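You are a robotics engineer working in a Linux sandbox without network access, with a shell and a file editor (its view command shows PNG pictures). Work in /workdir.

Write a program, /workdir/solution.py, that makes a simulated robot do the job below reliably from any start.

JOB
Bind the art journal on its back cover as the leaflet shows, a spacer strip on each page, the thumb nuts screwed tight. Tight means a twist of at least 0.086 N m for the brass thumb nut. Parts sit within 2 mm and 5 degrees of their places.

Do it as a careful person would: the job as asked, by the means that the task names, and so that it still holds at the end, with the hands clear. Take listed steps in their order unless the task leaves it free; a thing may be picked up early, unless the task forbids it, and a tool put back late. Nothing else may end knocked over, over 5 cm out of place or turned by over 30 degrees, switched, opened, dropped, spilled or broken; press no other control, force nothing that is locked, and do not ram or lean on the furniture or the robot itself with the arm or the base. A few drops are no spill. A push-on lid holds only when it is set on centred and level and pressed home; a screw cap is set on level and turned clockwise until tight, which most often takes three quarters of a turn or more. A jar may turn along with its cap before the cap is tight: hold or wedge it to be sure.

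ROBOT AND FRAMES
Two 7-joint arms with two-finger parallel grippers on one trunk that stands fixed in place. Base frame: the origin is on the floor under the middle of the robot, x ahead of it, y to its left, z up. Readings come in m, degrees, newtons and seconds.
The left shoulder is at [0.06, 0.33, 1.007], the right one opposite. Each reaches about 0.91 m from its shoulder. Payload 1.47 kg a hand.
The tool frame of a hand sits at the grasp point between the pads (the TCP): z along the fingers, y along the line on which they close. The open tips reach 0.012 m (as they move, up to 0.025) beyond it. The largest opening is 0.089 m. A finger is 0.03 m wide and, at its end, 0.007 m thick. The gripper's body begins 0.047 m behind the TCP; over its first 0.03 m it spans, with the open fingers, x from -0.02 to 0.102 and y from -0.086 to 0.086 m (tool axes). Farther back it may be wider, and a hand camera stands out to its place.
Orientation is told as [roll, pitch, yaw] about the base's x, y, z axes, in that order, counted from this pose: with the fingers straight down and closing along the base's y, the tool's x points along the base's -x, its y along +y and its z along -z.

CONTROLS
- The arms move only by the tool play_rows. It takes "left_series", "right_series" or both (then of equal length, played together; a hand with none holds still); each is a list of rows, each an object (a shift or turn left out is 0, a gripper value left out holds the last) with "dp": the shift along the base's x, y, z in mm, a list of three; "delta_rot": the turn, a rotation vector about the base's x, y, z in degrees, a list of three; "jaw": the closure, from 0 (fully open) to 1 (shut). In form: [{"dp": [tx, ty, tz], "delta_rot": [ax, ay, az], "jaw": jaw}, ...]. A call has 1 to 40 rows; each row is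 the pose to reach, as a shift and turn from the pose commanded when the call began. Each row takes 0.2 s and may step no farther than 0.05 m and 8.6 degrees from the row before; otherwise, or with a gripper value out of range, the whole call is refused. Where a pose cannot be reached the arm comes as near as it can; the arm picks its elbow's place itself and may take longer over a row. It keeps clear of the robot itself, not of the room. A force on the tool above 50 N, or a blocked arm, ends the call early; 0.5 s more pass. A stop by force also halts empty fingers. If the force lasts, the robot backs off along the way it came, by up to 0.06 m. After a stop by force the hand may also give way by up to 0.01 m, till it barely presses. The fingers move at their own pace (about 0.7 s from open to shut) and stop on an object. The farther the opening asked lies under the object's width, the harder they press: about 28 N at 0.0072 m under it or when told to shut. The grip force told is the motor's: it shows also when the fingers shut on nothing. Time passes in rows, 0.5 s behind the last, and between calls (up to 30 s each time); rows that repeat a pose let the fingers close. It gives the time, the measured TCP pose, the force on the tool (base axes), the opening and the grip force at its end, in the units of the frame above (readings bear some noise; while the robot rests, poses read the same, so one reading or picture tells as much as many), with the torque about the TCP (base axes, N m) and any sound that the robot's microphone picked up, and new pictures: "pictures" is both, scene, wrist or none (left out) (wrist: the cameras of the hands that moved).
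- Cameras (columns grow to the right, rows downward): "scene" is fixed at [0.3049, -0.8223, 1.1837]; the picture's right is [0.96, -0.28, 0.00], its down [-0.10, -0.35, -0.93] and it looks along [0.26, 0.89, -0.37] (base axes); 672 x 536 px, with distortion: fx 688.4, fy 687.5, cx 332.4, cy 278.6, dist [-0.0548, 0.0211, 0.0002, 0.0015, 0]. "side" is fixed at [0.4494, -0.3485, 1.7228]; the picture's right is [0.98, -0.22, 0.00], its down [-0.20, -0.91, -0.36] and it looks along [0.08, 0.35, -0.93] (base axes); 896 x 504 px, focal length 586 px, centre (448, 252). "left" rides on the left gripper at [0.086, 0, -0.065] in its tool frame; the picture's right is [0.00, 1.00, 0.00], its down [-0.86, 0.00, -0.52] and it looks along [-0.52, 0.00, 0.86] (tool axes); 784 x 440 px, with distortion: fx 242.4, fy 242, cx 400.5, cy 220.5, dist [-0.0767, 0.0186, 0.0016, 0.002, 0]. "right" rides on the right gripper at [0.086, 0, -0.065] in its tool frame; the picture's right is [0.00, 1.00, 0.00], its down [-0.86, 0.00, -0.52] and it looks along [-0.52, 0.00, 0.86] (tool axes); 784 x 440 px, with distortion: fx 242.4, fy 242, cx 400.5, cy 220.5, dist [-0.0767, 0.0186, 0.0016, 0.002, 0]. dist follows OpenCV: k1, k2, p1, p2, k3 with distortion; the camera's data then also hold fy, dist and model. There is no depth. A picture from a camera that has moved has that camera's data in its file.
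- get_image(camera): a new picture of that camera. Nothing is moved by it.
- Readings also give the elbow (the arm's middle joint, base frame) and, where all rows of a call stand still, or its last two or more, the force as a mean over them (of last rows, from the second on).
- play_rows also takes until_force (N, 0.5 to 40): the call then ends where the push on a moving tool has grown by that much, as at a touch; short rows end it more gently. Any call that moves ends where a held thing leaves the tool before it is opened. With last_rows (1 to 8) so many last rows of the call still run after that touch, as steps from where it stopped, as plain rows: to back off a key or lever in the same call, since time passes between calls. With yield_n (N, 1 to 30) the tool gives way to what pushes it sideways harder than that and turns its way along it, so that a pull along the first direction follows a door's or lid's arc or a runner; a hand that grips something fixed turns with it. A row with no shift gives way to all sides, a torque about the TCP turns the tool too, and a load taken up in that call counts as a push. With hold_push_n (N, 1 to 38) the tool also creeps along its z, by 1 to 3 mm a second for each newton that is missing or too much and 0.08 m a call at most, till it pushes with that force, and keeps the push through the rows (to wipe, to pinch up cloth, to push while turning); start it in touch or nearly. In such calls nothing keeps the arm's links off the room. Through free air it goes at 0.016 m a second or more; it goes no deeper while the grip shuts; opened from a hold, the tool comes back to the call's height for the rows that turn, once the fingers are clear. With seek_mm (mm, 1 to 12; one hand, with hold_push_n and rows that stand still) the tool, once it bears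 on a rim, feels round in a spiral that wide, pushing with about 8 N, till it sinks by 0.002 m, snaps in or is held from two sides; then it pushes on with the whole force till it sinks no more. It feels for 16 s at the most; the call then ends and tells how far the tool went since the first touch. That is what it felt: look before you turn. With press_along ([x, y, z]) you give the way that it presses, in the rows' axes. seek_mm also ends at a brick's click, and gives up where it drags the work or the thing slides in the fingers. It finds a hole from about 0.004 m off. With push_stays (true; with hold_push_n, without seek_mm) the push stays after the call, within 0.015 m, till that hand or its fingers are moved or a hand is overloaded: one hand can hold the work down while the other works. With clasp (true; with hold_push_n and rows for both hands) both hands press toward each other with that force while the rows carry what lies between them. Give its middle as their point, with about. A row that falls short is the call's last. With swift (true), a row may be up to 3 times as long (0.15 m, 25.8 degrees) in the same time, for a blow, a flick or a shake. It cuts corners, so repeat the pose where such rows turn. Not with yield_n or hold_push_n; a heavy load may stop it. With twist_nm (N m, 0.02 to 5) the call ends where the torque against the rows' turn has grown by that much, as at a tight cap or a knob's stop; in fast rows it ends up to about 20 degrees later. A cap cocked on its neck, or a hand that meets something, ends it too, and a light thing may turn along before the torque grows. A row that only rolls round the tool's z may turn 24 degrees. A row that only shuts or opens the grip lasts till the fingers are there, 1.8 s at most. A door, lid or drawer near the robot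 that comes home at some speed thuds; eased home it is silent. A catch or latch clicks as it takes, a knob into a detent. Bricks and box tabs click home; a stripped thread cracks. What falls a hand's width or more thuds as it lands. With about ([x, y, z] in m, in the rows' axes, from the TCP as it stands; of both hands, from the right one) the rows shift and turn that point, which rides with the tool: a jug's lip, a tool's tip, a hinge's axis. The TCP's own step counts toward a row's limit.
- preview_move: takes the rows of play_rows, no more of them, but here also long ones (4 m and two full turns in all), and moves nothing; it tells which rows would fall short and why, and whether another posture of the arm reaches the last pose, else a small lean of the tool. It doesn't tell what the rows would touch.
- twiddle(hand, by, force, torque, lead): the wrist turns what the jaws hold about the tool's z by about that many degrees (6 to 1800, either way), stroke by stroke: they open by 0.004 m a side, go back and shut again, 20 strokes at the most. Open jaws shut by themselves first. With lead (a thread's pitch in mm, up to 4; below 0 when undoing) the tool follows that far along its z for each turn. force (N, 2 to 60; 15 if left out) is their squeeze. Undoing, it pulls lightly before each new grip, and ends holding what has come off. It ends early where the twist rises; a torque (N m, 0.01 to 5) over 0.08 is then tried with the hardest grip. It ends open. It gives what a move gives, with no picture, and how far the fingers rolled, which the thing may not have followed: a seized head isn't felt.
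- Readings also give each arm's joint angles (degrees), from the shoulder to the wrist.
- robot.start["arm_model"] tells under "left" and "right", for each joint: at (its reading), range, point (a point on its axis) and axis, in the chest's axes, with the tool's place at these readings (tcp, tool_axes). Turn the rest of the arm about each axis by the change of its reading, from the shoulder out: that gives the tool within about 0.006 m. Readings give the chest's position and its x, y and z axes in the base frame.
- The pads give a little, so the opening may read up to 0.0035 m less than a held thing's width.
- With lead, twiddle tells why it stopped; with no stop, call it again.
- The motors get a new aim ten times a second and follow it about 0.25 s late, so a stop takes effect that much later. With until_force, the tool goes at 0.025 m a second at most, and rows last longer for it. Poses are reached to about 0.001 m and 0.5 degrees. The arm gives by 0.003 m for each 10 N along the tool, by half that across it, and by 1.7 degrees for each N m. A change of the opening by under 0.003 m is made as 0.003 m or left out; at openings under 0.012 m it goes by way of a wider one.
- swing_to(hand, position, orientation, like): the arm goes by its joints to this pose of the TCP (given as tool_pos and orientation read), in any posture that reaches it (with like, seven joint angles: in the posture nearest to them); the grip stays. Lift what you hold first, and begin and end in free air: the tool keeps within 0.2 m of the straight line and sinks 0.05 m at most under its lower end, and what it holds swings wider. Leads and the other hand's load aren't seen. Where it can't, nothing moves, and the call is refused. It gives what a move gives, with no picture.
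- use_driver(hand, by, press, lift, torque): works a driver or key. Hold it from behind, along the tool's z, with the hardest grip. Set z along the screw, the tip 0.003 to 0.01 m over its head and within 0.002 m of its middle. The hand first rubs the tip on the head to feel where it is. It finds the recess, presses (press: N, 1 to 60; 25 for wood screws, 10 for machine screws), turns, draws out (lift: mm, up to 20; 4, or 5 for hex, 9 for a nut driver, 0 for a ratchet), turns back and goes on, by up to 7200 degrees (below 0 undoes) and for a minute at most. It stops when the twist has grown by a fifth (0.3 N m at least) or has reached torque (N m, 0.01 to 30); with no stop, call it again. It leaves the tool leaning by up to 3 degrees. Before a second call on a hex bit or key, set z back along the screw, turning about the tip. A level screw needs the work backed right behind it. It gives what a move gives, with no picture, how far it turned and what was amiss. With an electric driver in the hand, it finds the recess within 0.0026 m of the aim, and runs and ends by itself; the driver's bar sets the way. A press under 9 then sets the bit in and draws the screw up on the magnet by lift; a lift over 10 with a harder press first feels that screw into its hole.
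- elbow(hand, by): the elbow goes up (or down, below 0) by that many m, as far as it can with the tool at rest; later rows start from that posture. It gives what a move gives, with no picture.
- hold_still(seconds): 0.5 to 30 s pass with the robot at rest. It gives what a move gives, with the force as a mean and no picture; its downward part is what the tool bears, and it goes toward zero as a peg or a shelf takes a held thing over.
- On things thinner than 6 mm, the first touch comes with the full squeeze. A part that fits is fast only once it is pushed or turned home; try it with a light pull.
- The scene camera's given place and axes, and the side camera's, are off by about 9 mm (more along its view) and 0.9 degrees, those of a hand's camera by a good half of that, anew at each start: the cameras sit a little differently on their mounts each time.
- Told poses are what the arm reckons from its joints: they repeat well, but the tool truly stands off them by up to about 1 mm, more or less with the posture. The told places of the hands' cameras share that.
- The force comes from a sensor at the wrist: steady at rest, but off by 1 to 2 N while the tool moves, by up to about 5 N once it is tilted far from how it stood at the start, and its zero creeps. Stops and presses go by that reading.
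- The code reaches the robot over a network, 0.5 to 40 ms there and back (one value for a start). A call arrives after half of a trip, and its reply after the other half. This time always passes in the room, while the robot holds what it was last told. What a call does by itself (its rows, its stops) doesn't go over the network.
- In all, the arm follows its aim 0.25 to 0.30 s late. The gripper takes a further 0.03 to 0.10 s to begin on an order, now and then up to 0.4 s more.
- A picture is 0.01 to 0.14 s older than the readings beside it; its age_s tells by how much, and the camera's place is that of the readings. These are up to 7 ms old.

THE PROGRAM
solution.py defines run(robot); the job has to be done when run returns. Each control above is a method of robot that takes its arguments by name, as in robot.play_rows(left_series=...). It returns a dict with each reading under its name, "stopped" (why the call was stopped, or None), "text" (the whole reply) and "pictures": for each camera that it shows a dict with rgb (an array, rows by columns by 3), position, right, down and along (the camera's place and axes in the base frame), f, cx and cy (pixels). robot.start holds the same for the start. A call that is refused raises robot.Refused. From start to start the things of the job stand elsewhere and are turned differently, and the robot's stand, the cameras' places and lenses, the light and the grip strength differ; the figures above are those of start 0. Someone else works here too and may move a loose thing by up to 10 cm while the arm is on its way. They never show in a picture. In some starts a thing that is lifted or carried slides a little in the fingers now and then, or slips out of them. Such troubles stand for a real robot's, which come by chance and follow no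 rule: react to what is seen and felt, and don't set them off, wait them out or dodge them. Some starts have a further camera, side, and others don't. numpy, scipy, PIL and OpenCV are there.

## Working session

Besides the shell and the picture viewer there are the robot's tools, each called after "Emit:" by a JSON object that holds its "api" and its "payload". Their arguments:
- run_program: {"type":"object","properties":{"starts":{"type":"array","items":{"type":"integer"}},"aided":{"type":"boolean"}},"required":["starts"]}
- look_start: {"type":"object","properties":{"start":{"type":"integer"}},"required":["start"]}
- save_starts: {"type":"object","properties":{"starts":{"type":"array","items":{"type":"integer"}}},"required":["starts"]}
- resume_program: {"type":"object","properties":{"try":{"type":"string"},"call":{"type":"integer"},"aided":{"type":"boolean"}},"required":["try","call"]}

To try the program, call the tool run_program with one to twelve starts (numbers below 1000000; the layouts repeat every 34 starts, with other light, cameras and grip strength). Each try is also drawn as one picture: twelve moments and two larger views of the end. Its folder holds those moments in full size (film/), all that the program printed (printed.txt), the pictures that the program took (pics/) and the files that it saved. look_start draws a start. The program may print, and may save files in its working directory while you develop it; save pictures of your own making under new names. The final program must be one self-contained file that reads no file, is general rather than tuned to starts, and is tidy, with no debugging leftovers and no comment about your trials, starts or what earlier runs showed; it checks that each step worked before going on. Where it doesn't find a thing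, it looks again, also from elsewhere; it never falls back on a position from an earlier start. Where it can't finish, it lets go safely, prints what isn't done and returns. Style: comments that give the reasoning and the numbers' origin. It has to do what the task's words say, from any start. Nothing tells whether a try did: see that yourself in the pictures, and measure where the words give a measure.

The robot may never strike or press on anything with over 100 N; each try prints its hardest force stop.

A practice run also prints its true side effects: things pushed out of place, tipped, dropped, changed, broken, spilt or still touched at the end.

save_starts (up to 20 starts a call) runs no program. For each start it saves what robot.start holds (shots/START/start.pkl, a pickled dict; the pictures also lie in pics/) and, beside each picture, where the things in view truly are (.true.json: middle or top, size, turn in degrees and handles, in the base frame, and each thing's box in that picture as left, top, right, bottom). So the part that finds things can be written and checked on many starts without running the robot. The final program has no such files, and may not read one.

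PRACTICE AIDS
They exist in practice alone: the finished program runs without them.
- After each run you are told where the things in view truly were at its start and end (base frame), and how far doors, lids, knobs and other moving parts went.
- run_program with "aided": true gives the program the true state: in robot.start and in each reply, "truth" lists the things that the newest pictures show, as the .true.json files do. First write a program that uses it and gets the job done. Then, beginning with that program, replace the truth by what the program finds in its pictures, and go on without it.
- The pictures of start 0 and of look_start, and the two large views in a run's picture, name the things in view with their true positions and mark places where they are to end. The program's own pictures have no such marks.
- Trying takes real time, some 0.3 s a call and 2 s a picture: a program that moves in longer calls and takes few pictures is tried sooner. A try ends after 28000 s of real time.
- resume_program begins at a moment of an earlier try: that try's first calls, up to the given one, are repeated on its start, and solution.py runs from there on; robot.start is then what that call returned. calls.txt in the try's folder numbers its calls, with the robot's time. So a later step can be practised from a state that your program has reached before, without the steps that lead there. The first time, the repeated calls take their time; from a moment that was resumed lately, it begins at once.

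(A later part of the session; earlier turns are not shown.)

Emit:
{"api": "run_program", "payload": {"starts": [215,697391,288008,829826,402839,889318,772643,940948,827696]}}

```text
start 215: the program ran to its end; ended at 1679 s after 858 calls; force stops 0; side effects: none; picture: runs/024_start215/film.png
truly, at the start (base frame, m): blue page middle [0.642, 0.261, 0.76], turned -90.0 degrees; spacer strip middle [0.628, 0.101, 0.758], turned -90.0 degrees; yellow page middle [0.726, -0.211, 0.76], turned -90.0 degrees; spacer strip middle [0.628, -0.051, 0.758], turned -90.0 degrees; green page middle [0.81, 0.261, 0.76], turned -90.0 degrees; spacer strip middle [0.672, 0.101, 0.758], turned -90.0 degrees; pink page middle [0.726, 0.261, 0.76], turned -90.0 degrees; spacer strip middle [0.672, -0.051, 0.758], turned -90.0 degrees; front cover middle [0.81, -0.211, 0.758], turned -90.0 degrees; cream washer middle [0.642, -0.18, 0.758], turned -90.0 degrees; cream washer middle [0.642, -0.24, 0.758], turned -90.0 degrees; brass thumb nut middle [0.627, -0.147, 0.755], turned -18.0 degrees; brass thumb nut middle [0.704, 0.146, 0.755], turned -48.0 degrees; binding board middle [0.726, 0.025, 0.75], turned -90.0 degrees; back cover middle [0.748, 0.025, 0.776], turned -90.0 degrees; letter y block middle [0.691, -0.353, 0.762], turned -90.0 degrees
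truly, at the end (base frame, m): blue page middle [0.723, 0.023, 0.763], turned -94.0 degrees; spacer strip middle [0.742, 0.022, 0.775], turned -95.0 degrees; yellow page middle [0.723, 0.024, 0.768], turned -95.0 degrees; spacer strip middle [0.742, 0.022, 0.78], turned -95.0 degrees; green page middle [0.722, 0.024, 0.773], turned -95.0 degrees; spacer strip middle [0.742, 0.023, 0.764], turned -95.0 degrees; pink page middle [0.723, 0.024, 0.779], turned -95.0 degrees; spacer strip middle [0.741, 0.022, 0.769], turned -95.0 degrees; front cover middle [0.723, 0.024, 0.783], turned -95.0 degrees; cream washer middle [0.739, -0.019, 0.786], turned -131.0 degrees; cream washer middle [0.745, 0.064, 0.786], turned -157.0 degrees; brass thumb nut middle [0.745, 0.064, 0.794], turned 16.0 degrees; brass thumb nut middle [0.738, -0.02, 0.794], turned -39.0 degrees; letter u block middle [0.691, -0.449, 0.762], turned -90.0 degrees; letter k block middle [0.691, -0.401, 0.762], turned -90.0 degrees; letter y block middle [0.691, -0.353, 0.762], turned -90.0 degrees
The journal is bound.

start 697391: the program ran to its end; ended at 922 s after 519 calls; force stops 0; side effects: none; picture: runs/024_start697391/film.png
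truly, at the start (base frame, m): blue page middle [0.592, 0.161, 0.76], turned -90.0 degrees; spacer strip middle [0.578, 0.001, 0.758], turned -90.0 degrees; yellow page middle [0.676, -0.311, 0.76], turned -90.0 degrees; spacer strip middle [0.578, -0.151, 0.758], turned -90.0 degrees; green page middle [0.76, 0.161, 0.76], turned -90.0 degrees; spacer strip middle [0.622, 0.001, 0.758], turned -90.0 degrees; pink page middle [0.676, 0.161, 0.76], turned -90.0 degrees; spacer strip middle [0.622, -0.151, 0.758], turned -90.0 degrees; front cover middle [0.76, -0.311, 0.758], turned -90.0 degrees; cream washer middle [0.592, -0.28, 0.758], turned -90.0 degrees; cream washer middle [0.592, -0.34, 0.758], turned -90.0 degrees; brass thumb nut middle [0.672, -0.163, 0.755], turned -124.0 degrees; brass thumb nut middle [0.838, -0.35, 0.746], turned 172.0 degrees; letter y block middle [0.641, -0.453, 0.762], turned -90.0 degrees
truly, at the end (base frame, m): blue page middle [0.697, -0.075, 0.763], turned -90.0 degrees; spacer strip middle [0.717, -0.075, 0.775], turned -91.0 degrees; yellow page middle [0.698, -0.075, 0.768], turned -91.0 degrees; spacer strip middle [0.717, -0.076, 0.78], turned -90.0 degrees; green page middle [0.698, -0.075, 0.773], turned -91.0 degrees; spacer strip middle [0.717, -0.075, 0.769], turned -91.0 degrees; pink page middle [0.698, -0.075, 0.779], turned -91.0 degrees; spacer strip middle [0.716, -0.075, 0.764], turned -90.0 degrees; front cover middle [0.698, -0.075, 0.783], turned -90.0 degrees; cream washer middle [0.716, -0.117, 0.786], turned -91.0 degrees; cream washer middle [0.717, -0.033, 0.786], turned -121.0 degrees; brass thumb nut middle [0.717, -0.117, 0.794], turned -108.0 degrees; brass thumb nut middle [0.717, -0.033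, 0.794], turned -146.0 degrees; letter k block middle [0.641, -0.501, 0.762], turned -90.0 degrees; letter y block middle [0.641, -0.453, 0.762], turned -90.0 degrees; letter u block middle [0.641, -0.549, 0.762], turned -90.0 degrees
The journal is bound.

start 288008: the program ran to its end; ended at 926 s after 512 calls; force stops 0; side effects: none; picture: runs/024_start288008/film.png
truly, at the start (base frame, m): blue page middle [0.542, 0.261, 0.76], turned -90.0 degrees; spacer strip middle [0.528, 0.101, 0.758], turned -90.0 degrees; yellow page middle [0.626, -0.211, 0.76], turned -90.0 degrees; spacer strip middle [0.528, -0.051, 0.758], turned -90.0 degrees; green page middle [0.71, 0.261, 0.76], turned -90.0 degrees; spacer strip middle [0.572, 0.101, 0.758], turned -90.0 degrees; pink page middle [0.626, 0.261, 0.76], turned -90.0 degrees; spacer strip middle [0.572, -0.051, 0.758], turned -90.0 degrees; front cover middle [0.71, -0.211, 0.758], turned -90.0 degrees; cream washer middle [0.542, -0.18, 0.758], turned -90.0 degrees; cream washer middle [0.542, -0.24, 0.758], turned -90.0 degrees; brass thumb nut middle [0.72, 0.036, 0.755], turned 179.0 degrees; brass thumb nut middle [0.796, -0.261, 0.746], turned -82.0 degrees
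truly, at the end (base frame, m): blue page middle [0.647, 0.024, 0.763], turned -90.0 degrees; spacer strip middle [0.667, 0.024, 0.775], turned -91.0 degrees; yellow page middle [0.647, 0.025, 0.768], turned -90.0 degrees; spacer strip middle [0.667, 0.024, 0.78], turned -91.0 degrees; green page middle [0.648, 0.025, 0.773], turned -91.0 degrees; spacer strip middle [0.666, 0.024, 0.764], turned -90.0 degrees; pink page middle [0.648, 0.025, 0.779], turned -91.0 degrees; spacer strip middle [0.666, 0.024, 0.769], turned -90.0 degrees; front cover middle [0.648, 0.024, 0.783], turned -91.0 degrees; cream washer middle [0.666, -0.017, 0.786], turned -90.0 degrees; cream washer middle [0.667, 0.066, 0.786], turned -121.0 degrees; brass thumb nut middle [0.666, -0.017, 0.794], turned -152.0 degrees; brass thumb nut middle [0.667, 0.067, 0.794], turned -39.0 degrees; letter u block middle [0.591, -0.449, 0.762], turned -90.0 degrees; letter k block middle [0.591, -0.401, 0.762], turned -90.0 degrees; letter s block middle [0.646, -0.449, 0.762], turned -90.0 degrees
The journal is bound.

start 829826: the program ran to its end; ended at 943 s after 511 calls; force stops 0; side effects: none; picture: runs/024_start829826/film.png
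truly, at the start (base frame, m): blue page middle [0.542, 0.311, 0.76], turned -90.0 degrees; spacer strip middle [0.528, 0.151, 0.758], turned -90.0 degrees; yellow page middle [0.626, -0.161, 0.76], turned -90.0 degrees; spacer strip middle [0.528, -0.001, 0.758], turned -90.0 degrees; green page middle [0.71, 0.311, 0.76], turned -90.0 degrees; spacer strip middle [0.572, 0.151, 0.758], turned -90.0 degrees; pink page middle [0.626, 0.311, 0.76], turned -90.0 degrees; spacer strip middle [0.572, -0.001, 0.758], turned -90.0 degrees; front cover middle [0.71, -0.161, 0.758], turned -90.0 degrees; cream washer middle [0.542, -0.13, 0.758], turned -90.0 degrees; cream washer middle [0.542, -0.19, 0.758], turned -90.0 degrees; brass thumb nut middle [0.611, 0.184, 0.755], turned -21.0 degrees; brass thumb nut middle [0.723, -0.01, 0.755], turned -10.0 degrees; letter y block middle [0.591, -0.303, 0.762], turned -90.0 degrees; letter k block middle [0.591, -0.351, 0.762], turned -90.0 degrees; letter e block middle [0.646, -0.303, 0.762], turned -90.0 degrees
truly, at the end (base frame, m): blue page middle [0.648, 0.076, 0.763], turned -91.0 degrees; spacer strip middle [0.667, 0.075, 0.775], turned -91.0 degrees; yellow page middle [0.648, 0.076, 0.768], turned -91.0 degrees; spacer strip middle [0.667, 0.075, 0.78], turned -91.0 degrees; green page middle [0.648, 0.075, 0.773], turned -91.0 degrees; spacer strip middle [0.667, 0.076, 0.764], turned -91.0 degrees; pink page middle [0.648, 0.075, 0.779], turned -91.0 degrees; spacer strip middle [0.667, 0.075, 0.769], turned -91.0 degrees; front cover middle [0.648, 0.076, 0.783], turned -91.0 degrees; cream washer middle [0.667, 0.034, 0.786], turned -91.0 degrees; cream washer middle [0.668, 0.117, 0.786], turned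 -92.0 degrees; brass thumb nut middle [0.667, 0.033, 0.794], turned -7.0 degrees; brass thumb nut middle [0.667, 0.117, 0.794], turned 69.0 degrees; letter u block middle [0.591, -0.399, 0.762], turned -90.0 degrees; type holder middle [0.631, -0.555, 0.761], turned -90.0 degrees; letter k block middle [0.591, -0.351, 0.762], turned -90.0 degrees
The journal is bound.

start 402839: the program ran to its end; ended at 888 s after 490 calls; force stops 0; side effects: none; picture: runs/024_start402839/film.png
truly, at the start (base frame, m): blue page middle [0.542, 0.111, 0.76], turned -90.0 degrees; spacer strip middle [0.528, -0.049, 0.758], turned -90.0 degrees; yellow page middle [0.626, -0.361, 0.76], turned -90.0 degrees; spacer strip middle [0.528, -0.201, 0.758], turned -90.0 degrees; green page middle [0.71, 0.111, 0.76], turned -90.0 degrees; spacer strip middle [0.572, -0.049, 0.758], turned -90.0 degrees; pink page middle [0.626, 0.111, 0.76], turned -90.0 degrees; spacer strip middle [0.572, -0.201, 0.758], turned -90.0 degrees; front cover middle [0.71, -0.361, 0.758], turned -90.0 degrees; cream washer middle [0.542, -0.33, 0.758], turned -90.0 degrees; cream washer middle [0.542, -0.39, 0.758], turned -90.0 degrees; brass thumb nut middle [0.683, 0.006, 0.755], turned -77.0 degrees; brass thumb nut middle [0.642, -0.213, 0.755], turned -115.0 degrees; letter y block middle [0.591, -0.503, 0.762], turned -90.0 degrees; binding board middle [0.626, -0.125, 0.75], turned -90.0 degrees; back cover middle [0.648, -0.125, 0.776], turned -90.0 degrees
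truly, at the end (base frame, m): blue page middle [0.648, -0.125, 0.763], turned -90.0 degrees; spacer strip middle [0.668, -0.125, 0.775], turned -90.0 degrees; yellow page middle [0.648, -0.125, 0.768], turned -90.0 degrees; spacer strip middle [0.668, -0.126, 0.78], turned -90.0 degrees; green page middle [0.649, -0.126, 0.773], turned -90.0 degrees; spacer strip middle [0.668, -0.125, 0.769], turned -90.0 degrees; pink page middle [0.649, -0.126, 0.779], turned -90.0 degrees; spacer strip middle [0.667, -0.125, 0.764], turned -90.0 degrees; front cover middle [0.649, -0.126, 0.783], turned -90.0 degrees; cream washer middle [0.668, -0.167, 0.786], turned -90.0 degrees; cream washer middle [0.668, -0.084, 0.786], turned -91.0 degrees; brass thumb nut middle [0.668, -0.083, 0.793], turned -86.0 degrees; brass thumb nut middle [0.667, -0.167, 0.794], turned -95.0 degrees; letter y block middle [0.591, -0.503, 0.762], turned -90.0 degrees; letter k block middle [0.591, -0.551, 0.762], turned -90.0 degrees; letter u block middle [0.591, -0.599, 0.762], turned -90.0 degrees
The journal is bound.

start 889318: the program ran to its end; ended at 896 s after 493 calls; force stops 0; side effects: none; picture: runs/024_start889318/film.png
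truly, at the start (base frame, m): blue page middle [0.542, 0.311, 0.76], turned -90.0 degrees; spacer strip middle [0.528, 0.151, 0.758], turned -90.0 degrees; yellow page middle [0.626, -0.161, 0.76], turned -90.0 degrees; spacer strip middle [0.528, -0.001, 0.758], turned -90.0 degrees; green page middle [0.71, 0.311, 0.76], turned -90.0 degrees; spacer strip middle [0.572, 0.151, 0.758], turned -90.0 degrees; pink page middle [0.626, 0.311, 0.76], turned -90.0 degrees; spacer strip middle [0.572, -0.001, 0.758], turned -90.0 degrees; front cover middle [0.71, -0.161, 0.758], turned -90.0 degrees; cream washer middle [0.542, -0.13, 0.758], turned -90.0 degrees; cream washer middle [0.542, -0.19, 0.758], turned -90.0 degrees; brass thumb nut middle [0.704, 0.115, 0.755], turned 126.0 degrees; brass thumb nut middle [0.674, 0.181, 0.755], turned -141.0 degrees; binding board middle [0.626, 0.075, 0.75], turned -90.0 degrees; back cover middle [0.648, 0.075, 0.776], turned -90.0 degrees; letter y block middle [0.591, -0.303, 0.762], turned -90.0 degrees
truly, at the end (base frame, m): blue page middle [0.648, 0.075, 0.763], turned -90.0 degrees; spacer strip middle [0.667, 0.075, 0.775], turned -90.0 degrees; yellow page middle [0.648, 0.075, 0.768], turned -90.0 degrees; spacer strip middle [0.667, 0.075, 0.78], turned -90.0 degrees; green page middle [0.648, 0.075, 0.773], turned -90.0 degrees; spacer strip middle [0.667, 0.075, 0.764], turned -90.0 degrees; pink page middle [0.648, 0.075, 0.779], turned -90.0 degrees; spacer strip middle [0.667, 0.075, 0.769], turned -90.0 degrees; front cover middle [0.648, 0.075, 0.783], turned -90.0 degrees; cream washer middle [0.667, 0.033, 0.786], turned -90.0 degrees; cream washer middle [0.666, 0.118, 0.786], turned -90.0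 degrees; brass thumb nut middle [0.667, 0.033, 0.794], turned -157.0 degrees; brass thumb nut middle [0.667, 0.117, 0.794], turned -128.0 degrees; letter u block middle [0.591, -0.399, 0.762], turned -90.0 degrees; type holder middle [0.631, -0.555, 0.761], turned -90.0 degrees; letter k block middle [0.591, -0.351, 0.762], turned -90.0 degrees
The journal is bound.

start 772643: the program ran to its end; ended at 954 s after 522 calls; force stops 0; side effects: none; picture: runs/024_start772643/film.png
truly, at the start (base frame, m): blue page middle [0.542, 0.311, 0.76], turned -90.0 degrees; spacer strip middle [0.528, 0.151, 0.758], turned -90.0 degrees; yellow page middle [0.626, -0.161, 0.76], turned -90.0 degrees; spacer strip middle [0.528, -0.001, 0.758], turned -90.0 degrees; green page middle [0.71, 0.311, 0.76], turned -90.0 degrees; spacer strip middle [0.572, 0.151, 0.758], turned -90.0 degrees; pink page middle [0.626, 0.311, 0.76], turned -90.0 degrees; spacer strip middle [0.572, -0.001, 0.758], turned -90.0 degrees; front cover middle [0.71, -0.161, 0.758], turned -90.0 degrees; cream washer middle [0.542, -0.13, 0.758], turned -90.0 degrees; cream washer middle [0.542, -0.19, 0.758], turned -90.0 degrees; brass thumb nut middle [0.707, -0.068, 0.755], turned -95.0 degrees; brass thumb nut middle [0.702, 0.041, 0.755], turned -110.0 degrees; letter y block middle [0.591, -0.303, 0.762], turned -90.0 degrees; back cover middle [0.648, 0.075, 0.776], turned -90.0 degrees; binding board middle [0.626, 0.075, 0.75], turned -90.0 degrees
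truly, at the end (base frame, m): blue page middle [0.647, 0.076, 0.763], turned -91.0 degrees; spacer strip middle [0.666, 0.076, 0.775], turned -90.0 degrees; yellow page middle [0.647, 0.076, 0.768], turned -91.0 degrees; spacer strip middle [0.666, 0.076, 0.78], turned -91.0 degrees; green page middle [0.647, 0.076, 0.773], turned -90.0 degrees; spacer strip middle [0.666, 0.076, 0.764], turned -91.0 degrees; pink page middle [0.647, 0.077, 0.779], turned -90.0 degrees; spacer strip middle [0.666, 0.075, 0.769], turned -91.0 degrees; front cover middle [0.647, 0.077, 0.783], turned -91.0 degrees; cream washer middle [0.666, 0.034, 0.786], turned -92.0 degrees; cream washer middle [0.667, 0.118, 0.786], turned -91.0 degrees; brass thumb nut middle [0.667, 0.118, 0.794], turned -115.0 degrees; brass thumb nut middle [0.666, 0.034, 0.794], turned -35.0 degrees; letter u block middle [0.591, -0.399, 0.762], turned -90.0 degrees; type holder middle [0.631, -0.555, 0.761], turned -90.0 degrees; letter k block middle [0.591, -0.351, 0.762], turned -90.0 degrees
The journal is bound.

start 940948: the program ran to its end; ended at 941 s after 515 calls; force stops 0; side effects: none; picture: runs/024_start940948/film.png
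truly, at the start (base frame, m): blue page middle [0.542, 0.261, 0.76], turned -90.0 degrees; spacer strip middle [0.528, 0.101, 0.758], turned -90.0 degrees; yellow page middle [0.626, -0.211, 0.76], turned -90.0 degrees; spacer strip middle [0.528, -0.051, 0.758], turned -90.0 degrees; green page middle [0.71, 0.261, 0.76], turned -90.0 degrees; spacer strip middle [0.572, 0.101, 0.758], turned -90.0 degrees; pink page middle [0.626, 0.261, 0.76], turned -90.0 degrees; spacer strip middle [0.572, -0.051, 0.758], turned -90.0 degrees; front cover middle [0.71, -0.211, 0.758], turned -90.0 degrees; cream washer middle [0.542, -0.18, 0.758], turned -90.0 degrees; cream washer middle [0.542, -0.24, 0.758], turned -90.0 degrees; brass thumb nut middle [0.717, 0.1, 0.755], turned -156.0 degrees; brass thumb nut middle [0.693, -0.105, 0.755], turned 100.0 degrees; letter y block middle [0.591, -0.353, 0.762], turned -90.0 degrees; binding board middle [0.626, 0.025, 0.75], turned -90.0 degrees; back cover middle [0.648, 0.025, 0.776], turned -90.0 degrees
truly, at the end (base frame, m): blue page middle [0.647, 0.025, 0.763], turned -90.0 degrees; spacer strip middle [0.666, 0.025, 0.775], turned -90.0 degrees; yellow page middle [0.648, 0.025, 0.768], turned -90.0 degrees; spacer strip middle [0.666, 0.025, 0.78], turned -91.0 degrees; green page middle [0.647, 0.025, 0.773], turned -90.0 degrees; spacer strip middle [0.667, 0.025, 0.764], turned -90.0 degrees; pink page middle [0.647, 0.026, 0.779], turned -90.0 degrees; spacer strip middle [0.666, 0.025, 0.769], turned -90.0 degrees; front cover middle [0.647, 0.025, 0.783], turned -91.0 degrees; cream washer middle [0.667, -0.017, 0.786], turned -88.0 degrees; cream washer middle [0.666, 0.067, 0.786], turned -118.0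 degrees; brass thumb nut middle [0.666, -0.017, 0.794], turned -96.0 degrees; brass thumb nut middle [0.667, 0.067, 0.794], turned 63.0 degrees; letter u block middle [0.591, -0.449, 0.762], turned -90.0 degrees; letter k block middle [0.591, -0.401, 0.762], turned -90.0 degrees; letter s block middle [0.646, -0.449, 0.762], turned -90.0 degrees
The journal is bound.

start 827696: the program ran to its end; ended at 1017 s after 554 calls; force stops 0; side effects: none; picture: runs/024_start827696/film.png
truly, at the start (base frame, m): blue page middle [0.542, 0.211, 0.76], turned -90.0 degrees; spacer strip middle [0.528, 0.051, 0.758], turned -90.0 degrees; yellow page middle [0.626, -0.261, 0.76], turned -90.0 degrees; spacer strip middle [0.528, -0.101, 0.758], turned -90.0 degrees; green page middle [0.71, 0.211, 0.76], turned -90.0 degrees; spacer strip middle [0.572, 0.051, 0.758], turned -90.0 degrees; pink page middle [0.626, 0.211, 0.76], turned -90.0 degrees; spacer strip middle [0.572, -0.101, 0.758], turned -90.0 degrees; front cover middle [0.71, -0.261, 0.758], turned -90.0 degrees; cream washer middle [0.542, -0.23, 0.758], turned -90.0 degrees; cream washer middle [0.542, -0.29, 0.758], turned -90.0 degrees; brass thumb nut middle [0.717, -0.012, 0.755], turned -136.0 degrees; brass thumb nut middle [0.572, -0.326, 0.755], turned 106.0 degrees; letter y block middle [0.591, -0.403, 0.762], turned -90.0 degrees; letter k block middle [0.591, -0.451, 0.762], turned -90.0 degrees; letter e block middle [0.646, -0.403, 0.762], turned -90.0 degrees
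truly, at the end (base frame, m): blue page middle [0.647, -0.025, 0.763], turned -90.0 degrees; spacer strip middle [0.666, -0.025, 0.775], turned -90.0 degrees; yellow page middle [0.648, -0.025, 0.768], turned -91.0 degrees; spacer strip middle [0.666, -0.026, 0.78], turned -91.0 degrees; green page middle [0.647, -0.025, 0.773], turned -90.0 degrees; spacer strip middle [0.667, -0.025, 0.764], turned -91.0 degrees; pink page middle [0.648, -0.025, 0.779], turned -90.0 degrees; spacer strip middle [0.667, -0.024, 0.769], turned -91.0 degrees; front cover middle [0.648, -0.025, 0.783], turned -91.0 degrees; cream washer middle [0.667, -0.067, 0.786], turned -92.0 degrees; cream washer middle [0.667, 0.017, 0.786], turned -90.0 degrees; brass thumb nut middle [0.666, -0.067, 0.794], turned 150.0 degrees; brass thumb nut middle [0.667, 0.017, 0.794], turned 106.0 degrees; letter u block middle [0.591, -0.499, 0.762], turned -90.0 degrees; letter k block middle [0.591, -0.451, 0.762], turned -90.0 degrees; letter y block middle [0.591, -0.403, 0.762], turned -90.0 degrees
The journal is bound.
```

```bash
cd /workdir; for d in runs/024_start*; do echo "--- $d"; grep -E '^(!!|END|Trace)' $d/log.txt | cut -c1-140; done; grep -nE '^(==|!!|END|DONE|    ASTRAY|    LAID|    SLIDE|    book|Trace)' runs/024_start215/log.txt | sed -n '20,200p' | sed 's/ cpu.*wall.*//' | cut -c1-170
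```

```text
--- runs/024_start215
!! SETBACK the spacer strip has slid in the fingers so that the arm falls short
!! SETBACK the front cover had to be pushed clear
!! SETBACK the front cover had to be pushed clear
!! SETBACK the front cover had to be pushed clear
!! SETBACK the front cover had to be pushed clear
!! SETBACK the front cover had to be pushed clear
!! SETBACK the front cover had to be pushed clear
!! SETBACK the front cover had to be pushed clear
!! SETBACK the front cover had to be pushed clear
!! SETBACK the front cover had to be pushed clear
!! SETBACK the washer is not where it was
!! SETBACK the washer is not where it was
!! SETBACK the thumb nut lies otherwise than it did
!! SETBACK the thumb nut is not where it was
END cpu 232 wall 4084
--- runs/024_start288008
END cpu 44 wall 2690
--- runs/024_start402839
END cpu 43 wall 2627
--- runs/024_start697391
END cpu 42 wall 2530
--- runs/024_start772643
!! SETBACK the spacer strip does not show flat on the book
END cpu 50 wall 2851
--- runs/024_start827696
!! SETBACK the spacer strip does not show flat on the book
!! SETBACK the right arm was stopped: stopped in row 4 (right hand): the held thing left the tool; the commanded pose is now the measured on
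END cpu 56 wall 2712
--- runs/024_start829826
END cpu 46 wall 2813
--- runs/024_start889318
END cpu 46 wall 2614
--- runs/024_start940948
END cpu 46 wall 2705
230:== green page (809.6 260.1 757.6) yaw -90.1 tip (0.0 0.0) None
231:== green page (809.6 260.1 757.6) yaw -90.1 tip (0.0 0.0) left roll 0 pitch -7 off -45 c165 facing 0
232:    SLIDE (0 40) cpu 32 ('left', '(809.2 187.6 787.4) yaw -0.1 tip (32.0 0.0)', np.False_, 180)
251:    LAID (642.1 260.2 757.8) yaw -90.1 tip (0.0 0.0) False
252:== green page (642.1 260.2 757.8) yaw -90.1 tip (0.0 0.0) left roll 20 pitch 0 off -10 c40 facing 0
280:    book True (747.0 24.5 757.5) yaw -90.1 tip (0.0 0.0) 
281:DONE green page 5
282:== spacer strip (627.7 100.9 758.0) yaw -90.2 tip (0.0 0.0) left roll 40 pitch 0 off 0 c64 facing 0
311:    book True (747.0 24.4 757.6) yaw -90.1 tip (0.0 0.0) 
312:DONE spacer strip 6
313:== pink page (726.0 260.2 758.1) yaw -90.1 tip (0.0 0.0) left roll 24 pitch 0 off 0 c40 facing 0
341:    book True (747.7 24.4 758.0) yaw -90.1 tip (0.0 0.0) 
342:DONE pink page 7
343:== spacer strip (626.5 -51.6 758.8) yaw -89.6 tip (0.0 0.0) left roll 40 pitch 0 off 0 c64 facing 0
376:    book True (747.1 24.2 758.0) yaw -90.1 tip (0.0 0.0) 
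377:DONE spacer strip 8
378:== front cover (812.8 -214.7 753.3) yaw -89.5 tip (0.0 0.0) None
379:== front cover (812.8 -214.7 753.3) yaw -89.5 tip (0.0 0.0) None
380:    SLIDE (-40 -0) cpu 50 ('right', '(846.4 -214.2 780.3) yaw 0.5 tip (32.0 0.0)', np.False_, 140)
391:!! SETBACK the front cover had to be pushed clear
406:    ASTRAY front cover (801.0 -211.2 757.9) yaw -90.1 tip (-0.0 0.2)
407:== front cover (801.0 -211.2 757.9) yaw -90.1 tip (-0.0 0.2) None
408:== front cover (801.0 -211.2 757.9) yaw -90.1 tip (-0.0 0.2) right roll 24 pitch 7 off -45 c218 facing -180
409:    SLIDE (-80 0) cpu 72 ('right', '(838.7 -216.9 786.2) yaw -0.1 tip (24.0 0.0)', np.False_, 57)
418:!! SETBACK the front cover had to be pushed clear
433:    ASTRAY front cover (762.3 -211.4 753.9) yaw -90.1 tip (0.2 8.0)
434:== front cover (762.3 -211.4 753.9) yaw -90.1 tip (0.2 8.0) right roll 44 pitch 0 off -0 c199 facing -180
435:    SLIDE (-6 0) cpu 86 ('right', '(803.4 -217.1 780.8) yaw -0.1 tip (16.0 0.0)', np.False_, 82)
444:!! SETBACK the front cover had to be pushed clear
459:    ASTRAY front cover (757.2 -212.4 754.2) yaw -90.7 tip (0.0 8.1)
460:== front cover (757.2 -212.4 754.2) yaw -90.7 tip (0.0 8.1) right roll 44 pitch 0 off -0 c197 facing -180
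461:    SLIDE (-18 0) cpu 104 ('right', '(802.1 -212.8 778.0) yaw -0.7 tip (8.0 0.0)', np.True_, 25)
474:!! SETBACK the front cover had to be pushed clear
489:    ASTRAY front cover (738.5 -213.0 754.0) yaw -92.6 tip (-0.2 8.6)
490:== front cover (738.5 -213.0 754.0) yaw -92.6 tip (-0.2 8.6) right roll 40 pitch 0 off -10 c200 facing -180
491:    SLIDE (-40 2) cpu 116 ('right', '(783.4 -214.8 778.0) yaw -2.6 tip (8.0 0.0)', np.True_, 66)
504:!! SETBACK the front cover had to be pushed clear
519:    ASTRAY front cover (720.8 -212.9 754.2) yaw -94.5 tip (-0.3 8.8)
520:== front cover (720.8 -212.9 754.2) yaw -94.5 tip (-0.3 8.8) right roll 44 pitch 0 off -0 c200 facing -180
521:    SLIDE (1 18) cpu 136 ('right', '(713.9 -295.7 776.1) yaw 85.5 tip (0.0 0.0)', np.True_, 6)
530:!! SETBACK the front cover had to be pushed clear
545:    ASTRAY front cover (722.2 -195.0 754.1) yaw -94.4 tip (-0.2 8.3)
546:== front cover (722.2 -195.0 754.1) yaw -94.4 tip (-0.2 8.3) right roll 40 pitch 0 off -10 c198 facing -180
547:    SLIDE (-3 -38) cpu 149 ('right', '(728.2 -112.2 776.1) yaw 85.6 tip (0.0 0.0)', np.True_, 29)
556:!! SETBACK the front cover had to be pushed clear
571:    ASTRAY front cover (719.3 -233.3 754.1) yaw -94.4 tip (0.0 8.2)
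572:== front cover (719.3 -233.3 754.1) yaw -94.4 tip (0.0 8.2) right roll 36 pitch 0 off -30 c200 facing -180
573:    SLIDE (-38 3) cpu 166 ('right', '(760.2 -236.4 784.4) yaw 85.6 tip (0.0 0.0)', np.False_, 61)
582:!! SETBACK the front cover had to be pushed clear
597:    ASTRAY front cover (718.8 -233.2 754.2) yaw -94.4 tip (-0.1 8.4)
598:== front cover (718.8 -233.2 754.2) yaw -94.4 tip (-0.1 8.4) right roll 40 pitch 0 off -20 c201 facing -180
599:    SLIDE (-12 1) cpu 182 ('right', '(759.7 -236.3 784.4) yaw 85.6 tip (0.0 0.0)', np.False_, 73)
608:!! SETBACK the front cover had to be pushed clear
623:    ASTRAY front cover (719.2 -233.2 753.9) yaw -94.5 tip (-0.3 8.2)
624:== front cover (719.2 -233.2 753.9) yaw -94.5 tip (-0.3 8.2) right roll 40 pitch 0 off -20 c202 facing -180
625:    SLIDE (1 18) cpu 197 ('right', '(712.3 -315.9 776.1) yaw 85.5 tip (0.0 0.0)', np.True_, 156)
642:    LAID (642.1 260.2 757.8) yaw -90.1 tip (0.0 0.0) False
643:== front cover (642.1 260.2 757.8) yaw -90.1 tip (0.0 0.0) left roll 24 pitch 0 off 0 c45 facing 0
653:    book False (747.1 24.2 758.0) yaw -90.1 tip (0.0 0.0) 
697:    book True (723.3 24.4 757.6) yaw -94.8 tip (0.0 0.0) 
698:DONE front cover 9
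699:== washer (641.4 -179.7 758.9) yaw -90.6 tip (0.0 0.0) right roll 8 pitch 0 off 0 c30 facing -180
707:    book True (722.3 24.6 758.1) yaw -94.5 tip (0.0 0.0) 
713:!! SETBACK the washer is not where it was
727:    ASTRAY washer (600.5 -171.6 758.8) yaw -90.6 tip (0.0 0.0)
728:== washer (600.5 -171.6 758.8) yaw -90.6 tip (0.0 0.0) right roll 8 pitch 0 off 0 c13 facing 150
770:DONE washer 10
771:== washer (641.6 -239.2 759.1) yaw -90.6 tip (0.0 0.0) right roll 20 pitch 0 off 0 c34 facing -180
778:    book True (722.7 24.7 757.3) yaw -94.5 tip (0.0 0.0) 
784:!! SETBACK the washer is not where it was
798:    ASTRAY washer (596.0 -231.3 758.9) yaw -90.6 tip (0.0 0.0)
799:== washer (596.0 -231.3 758.9) yaw -90.6 tip (0.0 0.0) right roll 20 pitch 0 off 0 c22 facing -180
841:DONE washer 11
842:== thumb nut (703.9 145.6 749.3) yaw -90.6 tip (0.0 0.0) left roll 16 pitch 0 off 0 c54 facing 0
851:    book True (722.7 24.3 757.1) yaw -94.5 tip (0.0 0.0) 
857:!! SETBACK the thumb nut lies otherwise than it did
858:== thumb nut (689.1 147.5 749.3) yaw -90.6 tip (-0.0 0.0) left roll 20 pitch 0 off 0 c61 facing 60
983:DONE thumb nut 12
984:== thumb nut (626.2 -147.0 750.4) yaw -90.5 tip (0.0 0.0) left roll 8 pitch 0 off 0 c22 facing 45
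991:    book True (722.7 24.1 757.9) yaw -94.6 tip (0.0 0.0) 
997:!! SETBACK the thumb nut is not where it was
1016:    ASTRAY thumb nut (588.5 -137.7 750.5) yaw -90.6 tip (-0.0 0.0)
1017:== thumb nut (588.5 -137.7 750.5) yaw -90.6 tip (-0.0 0.0) left roll 8 pitch 0 off 0 c18 facing 30
1116:DONE thumb nut 13
1120:END
```

View /workdir/runs/024_start215/film.png

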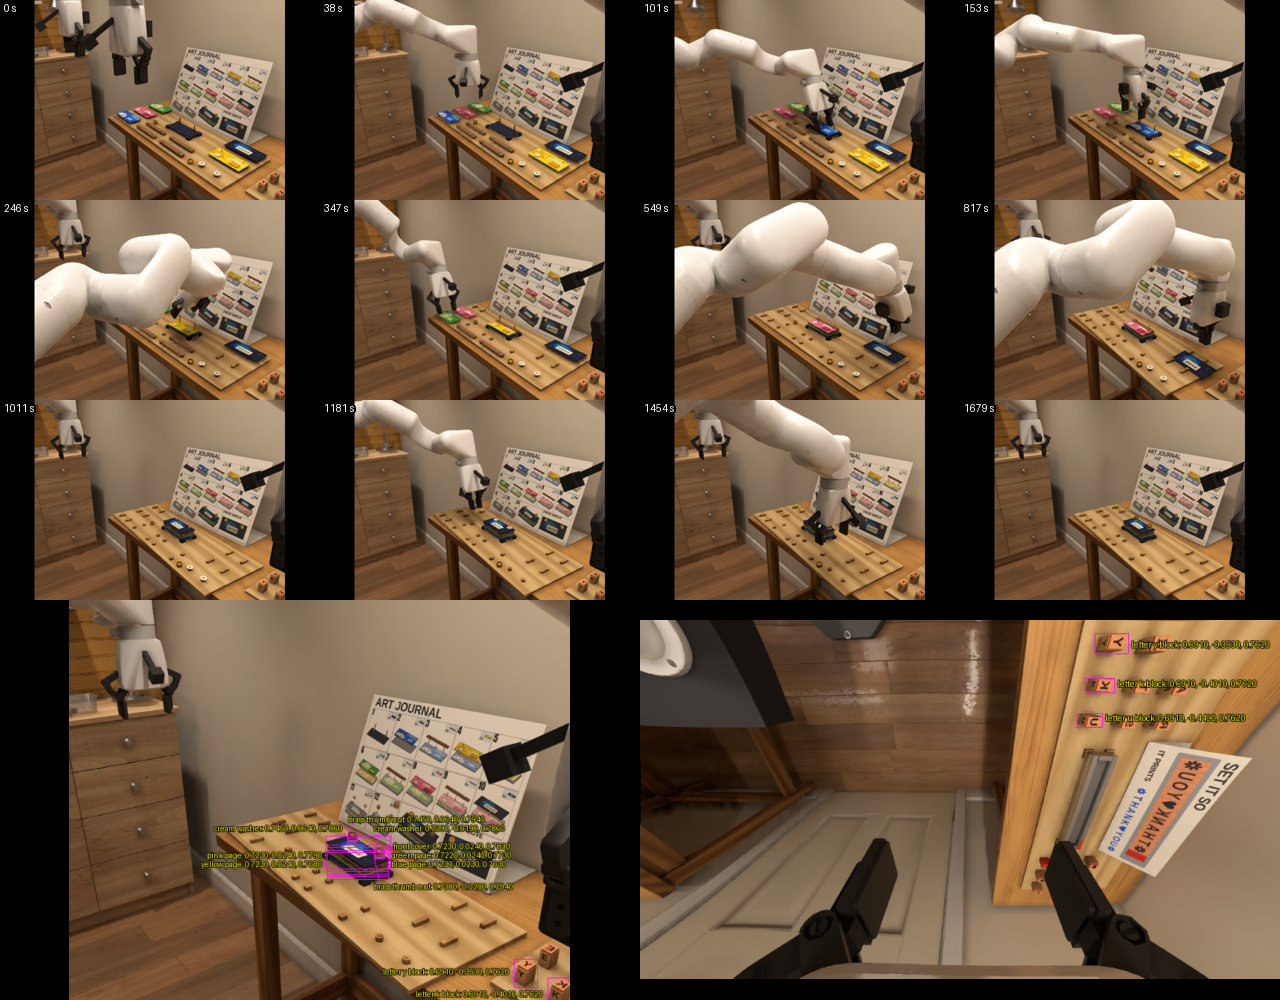

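```bash
cd /workdir; sed -n '378,643p' runs/024_start215/log.txt | grep -vE '      lean|pic [0-9]+|    fit|w88\.|w89\.' | sed 's/ cpu [0-9]* wall.*//' | cut -c1-135; grep -n 'fit front cover' runs/024_start215/log.txt runs/023_start215/log.txt | head -3; grep -m1 'fit front' runs/023_start215/log.txt
```

```text
== front cover (812.8 -214.7 753.3) yaw -89.5 tip (0.0 0.0) None
== front cover (812.8 -214.7 753.3) yaw -89.5 tip (0.0 0.0) None
    SLIDE (-40 -0) cpu 50 ('right', '(846.4 -214.2 780.3) yaw 0.5 tip (32.0 0.0)', np.False_, 140)
  #294 t497 r n16  (846.2 -215.3 842.3) F(-0.6 1.3 -1.5) Tz-0.05 w2.0  
  #295 t499 r n5  (846.7 -214.2 798.4) F(-0.5 1.5 -1.7) Tz-0.06 w2.0  
  #296 t502 r n13 until=3 (846.8 -215.1 780.5) F(-0.6 1.5 -1.7) Tz-0.06 w2.0  
    left 0.2
  #297 t503 r n1  (846.8 -215.0 780.6) F(-0.6 1.6 -1.7) Tz-0.06 w2.0  
  #298 t506 r n12 until=4 (824.2 -214.9 781.8) F(0.1 1.4 -1.1) Tz-0.05 w2.0 STOP the force on the tool ch 
  #299 t506 r n1  (826.8 -214.6 780.2) F(-0.8 1.2 -1.3) Tz-0.05 w2.0  
  #300 t508 r n1  (826.8 -214.7 786.0) F(-0.4 1.0 -1.4) Tz-0.05 w12.1  
!! SETBACK the front cover had to be pushed clear
  #301 t509 r n4  (827.1 -215.1 843.1) F(-0.2 1.1 -1.5) Tz-0.03 w12.1  
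    ASTRAY front cover (801.0 -211.2 757.9) yaw -90.1 tip (-0.0 0.2)
== front cover (801.0 -211.2 757.9) yaw -90.1 tip (-0.0 0.2) None
== front cover (801.0 -211.2 757.9) yaw -90.1 tip (-0.0 0.2) right roll 24 pitch 7 off -45 c218 facing -180
    SLIDE (-80 0) cpu 72 ('right', '(838.7 -216.9 786.2) yaw -0.1 tip (24.0 0.0)', np.False_, 57)
  #311 t549 r n15  (838.7 -216.1 841.9) F(-0.8 1.5 -1.1) Tz-0.03 w2.9  
  #312 t550 r n4  (839.0 -216.7 804.0) F(-0.5 1.3 -1.1) Tz-0.03 w2.9  
  #313 t554 r n13 until=3 (839.1 -216.8 785.9) F(-0.3 1.0 -1.1) Tz0.00 w2.9  
    left -0.3
  #314 t555 r n1  (839.1 -216.7 786.1) F(-0.5 1.0 -1.2) Tz-0.01 w2.9  
  #315 t558 r n22 until=4 (792.9 -215.8 788.7) F(-0.7 1.3 1.2) Tz-0.03 w2.0 STOP the force on the tool ch 
  #316 t560 r n1  (796.0 -216.5 786.6) F(-0.5 1.2 -1.1) Tz-0.02 w2.0  
  #317 t561 r n1  (796.3 -216.9 792.0) F(-0.4 1.3 -1.0) Tz-0.03 w12.1  
!! SETBACK the front cover had to be pushed clear
  #318 t562 r n4  (795.9 -217.1 841.4) F(-0.3 0.6 -1.5) Tz0.00 w12.1  
    ASTRAY front cover (762.3 -211.4 753.9) yaw -90.1 tip (0.2 8.0)
== front cover (762.3 -211.4 753.9) yaw -90.1 tip (0.2 8.0) right roll 44 pitch 0 off -0 c199 facing -180
    SLIDE (-6 0) cpu 86 ('right', '(803.4 -217.1 780.8) yaw -0.1 tip (16.0 0.0)', np.False_, 82)
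  #328 t592 r n14  (803.5 -216.7 841.6) F(-0.8 0.8 -0.5) Tz0.00 w2.9  
  #329 t594 r n4  (803.3 -217.1 807.0) F(-0.3 0.7 -0.6) Tz0.01 w2.9  
  #330 t598 r n18 until=3 (803.4 -217.1 781.0) F(-0.7 0.9 -0.4) Tz0.00 w2.9  
    left 0.2
  #331 t599 r n1  (803.5 -217.2 781.0) F(-0.5 0.8 -0.7) Tz0.01 w2.9  
  #332 t600 r n3 until=4 (798.9 -216.4 781.5) F(-0.6 1.0 -0.9) Tz0.00 w2.0 STOP the force on the tool ch 
  #333 t601 r n1  (801.4 -217.2 780.8) F(-0.5 0.9 -0.6) Tz0.01 w2.0  
  #334 t602 r n1  (801.8 -217.3 786.2) F(-0.5 0.8 -0.7) Tz-0.01 w12.1  
!! SETBACK the front cover had to be pushed clear
  #335 t604 r n4  (801.6 -217.5 841.7) F(-0.6 0.9 -0.7) Tz0.00 w12.1  
    ASTRAY front cover (757.2 -212.4 754.2) yaw -90.7 tip (0.0 8.1)
== front cover (757.2 -212.4 754.2) yaw -90.7 tip (0.0 8.1) right roll 44 pitch 0 off -0 c197 facing -180
    SLIDE (-18 0) cpu 104 ('right', '(802.1 -212.8 778.0) yaw -0.7 tip (8.0 0.0)', np.True_, 25)
  #345 t638 r n16  (801.3 -213.8 838.3) F(-0.5 0.3 -0.6) Tz0.02 w1.6  
  #346 t639 r n4  (802.5 -212.0 804.0) F(-0.3 0.8 -0.1) Tz0.02 w1.6  
  #347 t644 r n20 until=3 (801.9 -212.5 775.4) F(-0.3 0.5 0.4) Tz0.01 w1.6 STOP the force on the tool ch 
    left 0.4
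  #348 t645 r n1  (801.9 -212.7 776.4) F(-0.4 0.7 -0.3) Tz0.01 w1.6  
  #349 t646 r n6 until=4 (797.5 -212.9 776.9) F(-0.8 0.3 0.4) Tz0.02 w1.6 STOP the force on the tool ch 
  #350 t647 r n1  (797.7 -212.4 775.5) F(-0.7 0.6 -0.2) Tz0.01 w1.6  
  #351 t649 r n5 until=4 (784.9 -212.4 777.0) F(-0.5 0.7 0.1) Tz0.01 w1.6 STOP the force on the tool ch 
  #352 t650 r n1  (784.9 -212.4 775.9) F(-0.4 0.5 -0.3) Tz0.02 w1.6  
  #353 t651 r n2 until=4 (779.9 -212.2 776.9) F(2.7 0.2 0.1) Tz0.01 w1.6  
  #354 t652 r n1  (781.6 -212.1 776.3) F(-0.8 0.6 -0.3) Tz0.01 w1.6  
  #355 t652 r n1  (781.4 -212.0 781.2) F(-0.7 0.9 0.0) Tz0.01 w11.5  
!! SETBACK the front cover had to be pushed clear
  #356 t654 r n4  (782.0 -212.2 841.0) F(-0.7 0.4 -0.6) Tz0.02 w11.5  
    ASTRAY front cover (738.5 -213.0 754.0) yaw -92.6 tip (-0.2 8.6)
== front cover (738.5 -213.0 754.0) yaw -92.6 tip (-0.2 8.6) right roll 40 pitch 0 off -10 c200 facing -180
    SLIDE (-40 2) cpu 116 ('right', '(783.4 -214.8 778.0) yaw -2.6 tip (8.0 0.0)', np.True_, 66)
  #366 t681 r n13  (783.4 -215.3 839.0) F(-0.4 0.3 -0.4) Tz0.03 w1.3  
  #367 t682 r n4  (783.1 -214.7 804.4) F(-0.6 0.6 -0.2) Tz0.01 w1.3  
  #368 t687 r n21 until=3 (783.1 -214.3 775.4) F(-0.5 0.8 0.3) Tz0.01 w1.3  
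    left 0.4
  #369 t688 r n1  (783.1 -214.5 775.4) F(-0.3 0.5 -0.1) Tz0.02 w1.3  
  #370 t689 r n12 until=4 (779.2 -214.7 776.2) F(0.0 0.7 -0.1) Tz0.01 w2.9 STOP the force on the tool ch 
  #371 t690 r n1  (779.0 -215.0 775.7) F(-0.3 0.5 -0.2) Tz0.02 w1.3  
  #372 t692 r n11 until=4 (771.6 -213.9 776.2) F(-0.5 0.7 0.1) Tz0.02 w1.3 STOP the force on the tool ch 
  #373 t693 r n1  (771.6 -213.8 776.4) F(-0.5 0.5 -0.2) Tz0.01 w1.3  
  #374 t694 r n9 until=4 (764.4 -213.9 777.3) F(-0.3 0.6 -0.3) Tz0.02 w1.3 STOP the force on the tool ch 
  #375 t695 r n1  (767.9 -214.0 776.4) F(-0.8 0.8 -0.1) Tz0.02 w1.3  
  #376 t696 r n1  (767.9 -214.3 781.1) F(-0.4 0.5 -0.2) Tz0.02 w12.4  
!! SETBACK the front cover had to be pushed clear
  #377 t697 r n4  (767.7 -214.5 839.6) F(-0.5 0.3 -0.6) Tz0.02 w12.4  
    ASTRAY front cover (720.8 -212.9 754.2) yaw -94.5 tip (-0.3 8.8)
== front cover (720.8 -212.9 754.2) yaw -94.5 tip (-0.3 8.8) right roll 44 pitch 0 off -0 c200 facing -180
    SLIDE (1 18) cpu 136 ('right', '(713.9 -295.7 776.1) yaw 85.5 tip (0.0 0.0)', np.True_, 6)
  #387 t730 r n3  (713.9 -295.4 837.5) F(0.1 0.0 0.5) Tz0.02 w2.9  
  #388 t731 r n4  (713.7 -296.4 803.2) F(-0.1 0.2 0.3) Tz0.01 w2.9  
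  #389 t736 r n21 until=3 (714.1 -296.4 773.8) F(-0.4 0.3 1.5) Tz0.03 w2.9  
    left 0.7
  #390 t737 r n1  (714.1 -296.4 773.8) F(-0.6 0.5 1.8) Tz0.02 w2.9  
  #391 t739 r n6 until=4 (715.6 -272.5 773.8) F(-0.3 0.4 0.8) Tz0.02 w2.0  
  #392 t740 r n1  (715.7 -275.6 773.9) F(-0.4 0.1 0.1) Tz0.02 w2.0  
  #393 t741 r n1  (716.0 -275.5 778.7) F(-0.2 0.3 0.0) Tz0.00 w12.1  
!! SETBACK the front cover had to be pushed clear
  #394 t743 r n4  (715.6 -276.1 838.5) F(-0.5 0.3 -0.1) Tz0.01 w12.1  
    ASTRAY front cover (722.2 -195.0 754.1) yaw -94.4 tip (-0.2 8.3)
== front cover (722.2 -195.0 754.1) yaw -94.4 tip (-0.2 8.3) right roll 40 pitch 0 off -10 c198 facing -180
    SLIDE (-3 -38) cpu 149 ('right', '(728.2 -112.2 776.1) yaw 85.6 tip (0.0 0.0)', np.True_, 29)
  #404 t772 r n22  (728.6 -112.8 838.7) F(-0.4 0.1 0.2) Tz0.02 w1.6  
  #405 t773 r n4  (728.1 -112.0 802.4) F(-0.6 0.5 0.5) Tz0.02 w1.6  
  #406 t778 r n20 until=3 (727.9 -112.3 773.6) F(-0.5 0.1 0.9) Tz0.02 w1.6 STOP the force on the tool ch 
    left 0.5
  #407 t779 r n1  (727.9 -112.2 774.7) F(-0.4 0.5 0.5) Tz0.02 w1.6  
  #408 t782 r n11 until=4 (724.8 -155.1 774.0) F(-0.4 0.3 0.3) Tz0.03 w1.6  
  #409 t782 r n1  (724.9 -151.5 774.6) F(-0.4 -0.1 0.4) Tz0.02 w1.6  
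  #410 t784 r n1  (724.7 -151.6 779.3) F(-0.4 0.2 0.4) Tz0.01 w11.5  
!! SETBACK the front cover had to be pushed clear
  #411 t785 r n4  (725.2 -152.3 838.5) F(-0.3 0.4 0.1) Tz0.01 w11.5  
    ASTRAY front cover (719.3 -233.3 754.1) yaw -94.4 tip (0.0 8.2)
== front cover (719.3 -233.3 754.1) yaw -94.4 tip (0.0 8.2) right roll 36 pitch 0 off -30 c200 facing -180
    SLIDE (-38 3) cpu 166 ('right', '(760.2 -236.4 784.4) yaw 85.6 tip (0.0 0.0)', np.False_, 61)
  #421 t817 r n22  (760.0 -236.5 838.4) F(-0.7 0.0 0.1) Tz0.01 w2.0  
  #422 t818 r n3  (760.6 -235.7 810.7) F(0.0 -0.1 0.1) Tz0.01 w2.0  
  #423 t822 r n18 until=3 (760.1 -236.3 783.9) F(-0.2 0.1 0.6) Tz0.02 w2.0  
    left -0.5
  #424 t823 r n1  (760.1 -236.3 785.4) F(-0.3 0.1 0.4) Tz0.02 w2.0  
  #425 t826 r n11 until=4 (716.8 -233.3 785.0) F(-0.1 0.3 0.2) Tz0.03 w2.0  
  #426 t827 r n1  (719.5 -233.1 784.6) F(-0.3 0.0 0.3) Tz0.02 w2.0  
  #427 t828 r n1  (720.5 -233.4 790.6) F(-0.3 0.1 0.3) Tz0.02 w12.1  
!! SETBACK the front cover had to be pushed clear
  #428 t829 r n4  (720.1 -233.7 838.3) F(-0.4 0.3 0.3) Tz0.01 w12.1  
    ASTRAY front cover (718.8 -233.2 754.2) yaw -94.4 tip (-0.1 8.4)
== front cover (718.8 -233.2 754.2) yaw -94.4 tip (-0.1 8.4) right roll 40 pitch 0 off -20 c201 facing -180
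    SLIDE (-12 1) cpu 182 ('right', '(759.7 -236.3 784.4) yaw 85.6 tip (0.0 0.0)', np.False_, 73)
  #438 t860 r n22  (759.4 -236.2 837.8) F(-0.3 0.0 0.4) Tz0.02 w1.6  
  #439 t862 r n3  (759.9 -235.9 810.7) F(-0.3 0.2 0.5) Tz0.01 w1.6  
  #440 t866 r n18 until=3 (760.2 -236.2 784.0) F(-0.1 0.2 0.5) Tz0.01 w1.6  
    left -0.4
  #441 t867 r n1  (759.6 -236.3 785.3) F(-0.5 0.1 0.3) Tz0.01 w1.6  
  #442 t868 r n5 until=4 (742.6 -234.9 785.3) F(0.0 -0.2 0.7) Tz0.01 w1.6  
  #443 t869 r n1  (746.1 -235.4 785.1) F(-0.2 0.5 0.6) Tz0.01 w1.6  
  #444 t870 r n1  (746.1 -235.1 790.0) F(-0.1 0.1 0.4) Tz0.01 w11.5  
!! SETBACK the front cover had to be pushed clear
  #445 t872 r n4  (746.1 -236.0 838.3) F(-0.4 0.0 -0.1) Tz0.01 w11.5  
    ASTRAY front cover (719.2 -233.2 753.9) yaw -94.5 tip (-0.3 8.2)
== front cover (719.2 -233.2 753.9) yaw -94.5 tip (-0.3 8.2) right roll 40 pitch 0 off -20 c202 facing -180
    SLIDE (1 18) cpu 197 ('right', '(712.3 -315.9 776.1) yaw 85.5 tip (0.0 0.0)', np.True_, 156)
  #455 t903 r n27  (717.0 -257.4 839.0) F(-0.6 0.5 -0.9) Tz-0.04 w64.4  
  #458 t905 r n2  (717.9 -256.9 805.6) F(-0.8 0.3 -1.0) Tz-0.06 w64.4  
  #461 t912 r n24 until=3 (718.4 -257.5 774.4) F(-0.5 0.2 -0.3) Tz-0.05 w64.4 STOP the force on the tool ch 
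    left 3.6
  #462 t913 r n2  (717.7 -257.8 776.1) F(-1.0 -0.4 0.9) Tz-0.05 w58.0  
  #463 t915 r n5  (717.4 -256.9 840.0) F(-0.6 0.5 -1.4) Tz-0.05 w58.0  
  #464 t921 r n25  (641.9 235.6 840.7) F(-0.6 0.4 -1.3) Tz-0.05 w57.6  
  #465 t930 r n40 until=3 (642.4 235.0 784.1) F(-0.6 0.4 -0.8) Tz-0.07 w57.6 STOP the force on the tool ch 
    left 14.3
  #466 t931 r n2  (642.4 235.0 784.0) F(-0.6 0.1 -1.0) Tz-0.04 w65.2  
    LAID (642.1 260.2 757.8) yaw -90.1 tip (0.0 0.0) False
== front cover (642.1 260.2 757.8) yaw -90.1 tip (0.0 0.0) left roll 24 pitch 0 off 0 c45 facing 0
runs/024_start215/log.txt:40:    fit front cover 1 (812.8 -214.7 753.3) yaw -89.5 tip (0.0 -0.0) sup (0.81 0.87 0.93 0.87) b-0.13 
runs/024_start215/log.txt:404:    fit front cover 3 (801.0 -211.2 757.9) yaw -90.1 tip (-0.0 0.2) sup (0.75 0.90 0.95 0.98) b-0.42 
runs/024_start215/log.txt:405:    fit front cover 3 (801.0 -211.2 757.9) yaw -90.1 tip (-0.0 0.0) sup (0.73 0.89 0.95 0.97) b-0.41 
    fit front cover 4 (809.3 -209.4 757.9) yaw -89.6 tip (-0.0 0.0) sup (0.89 0.90 0.96 0.75) b-0.18 
```

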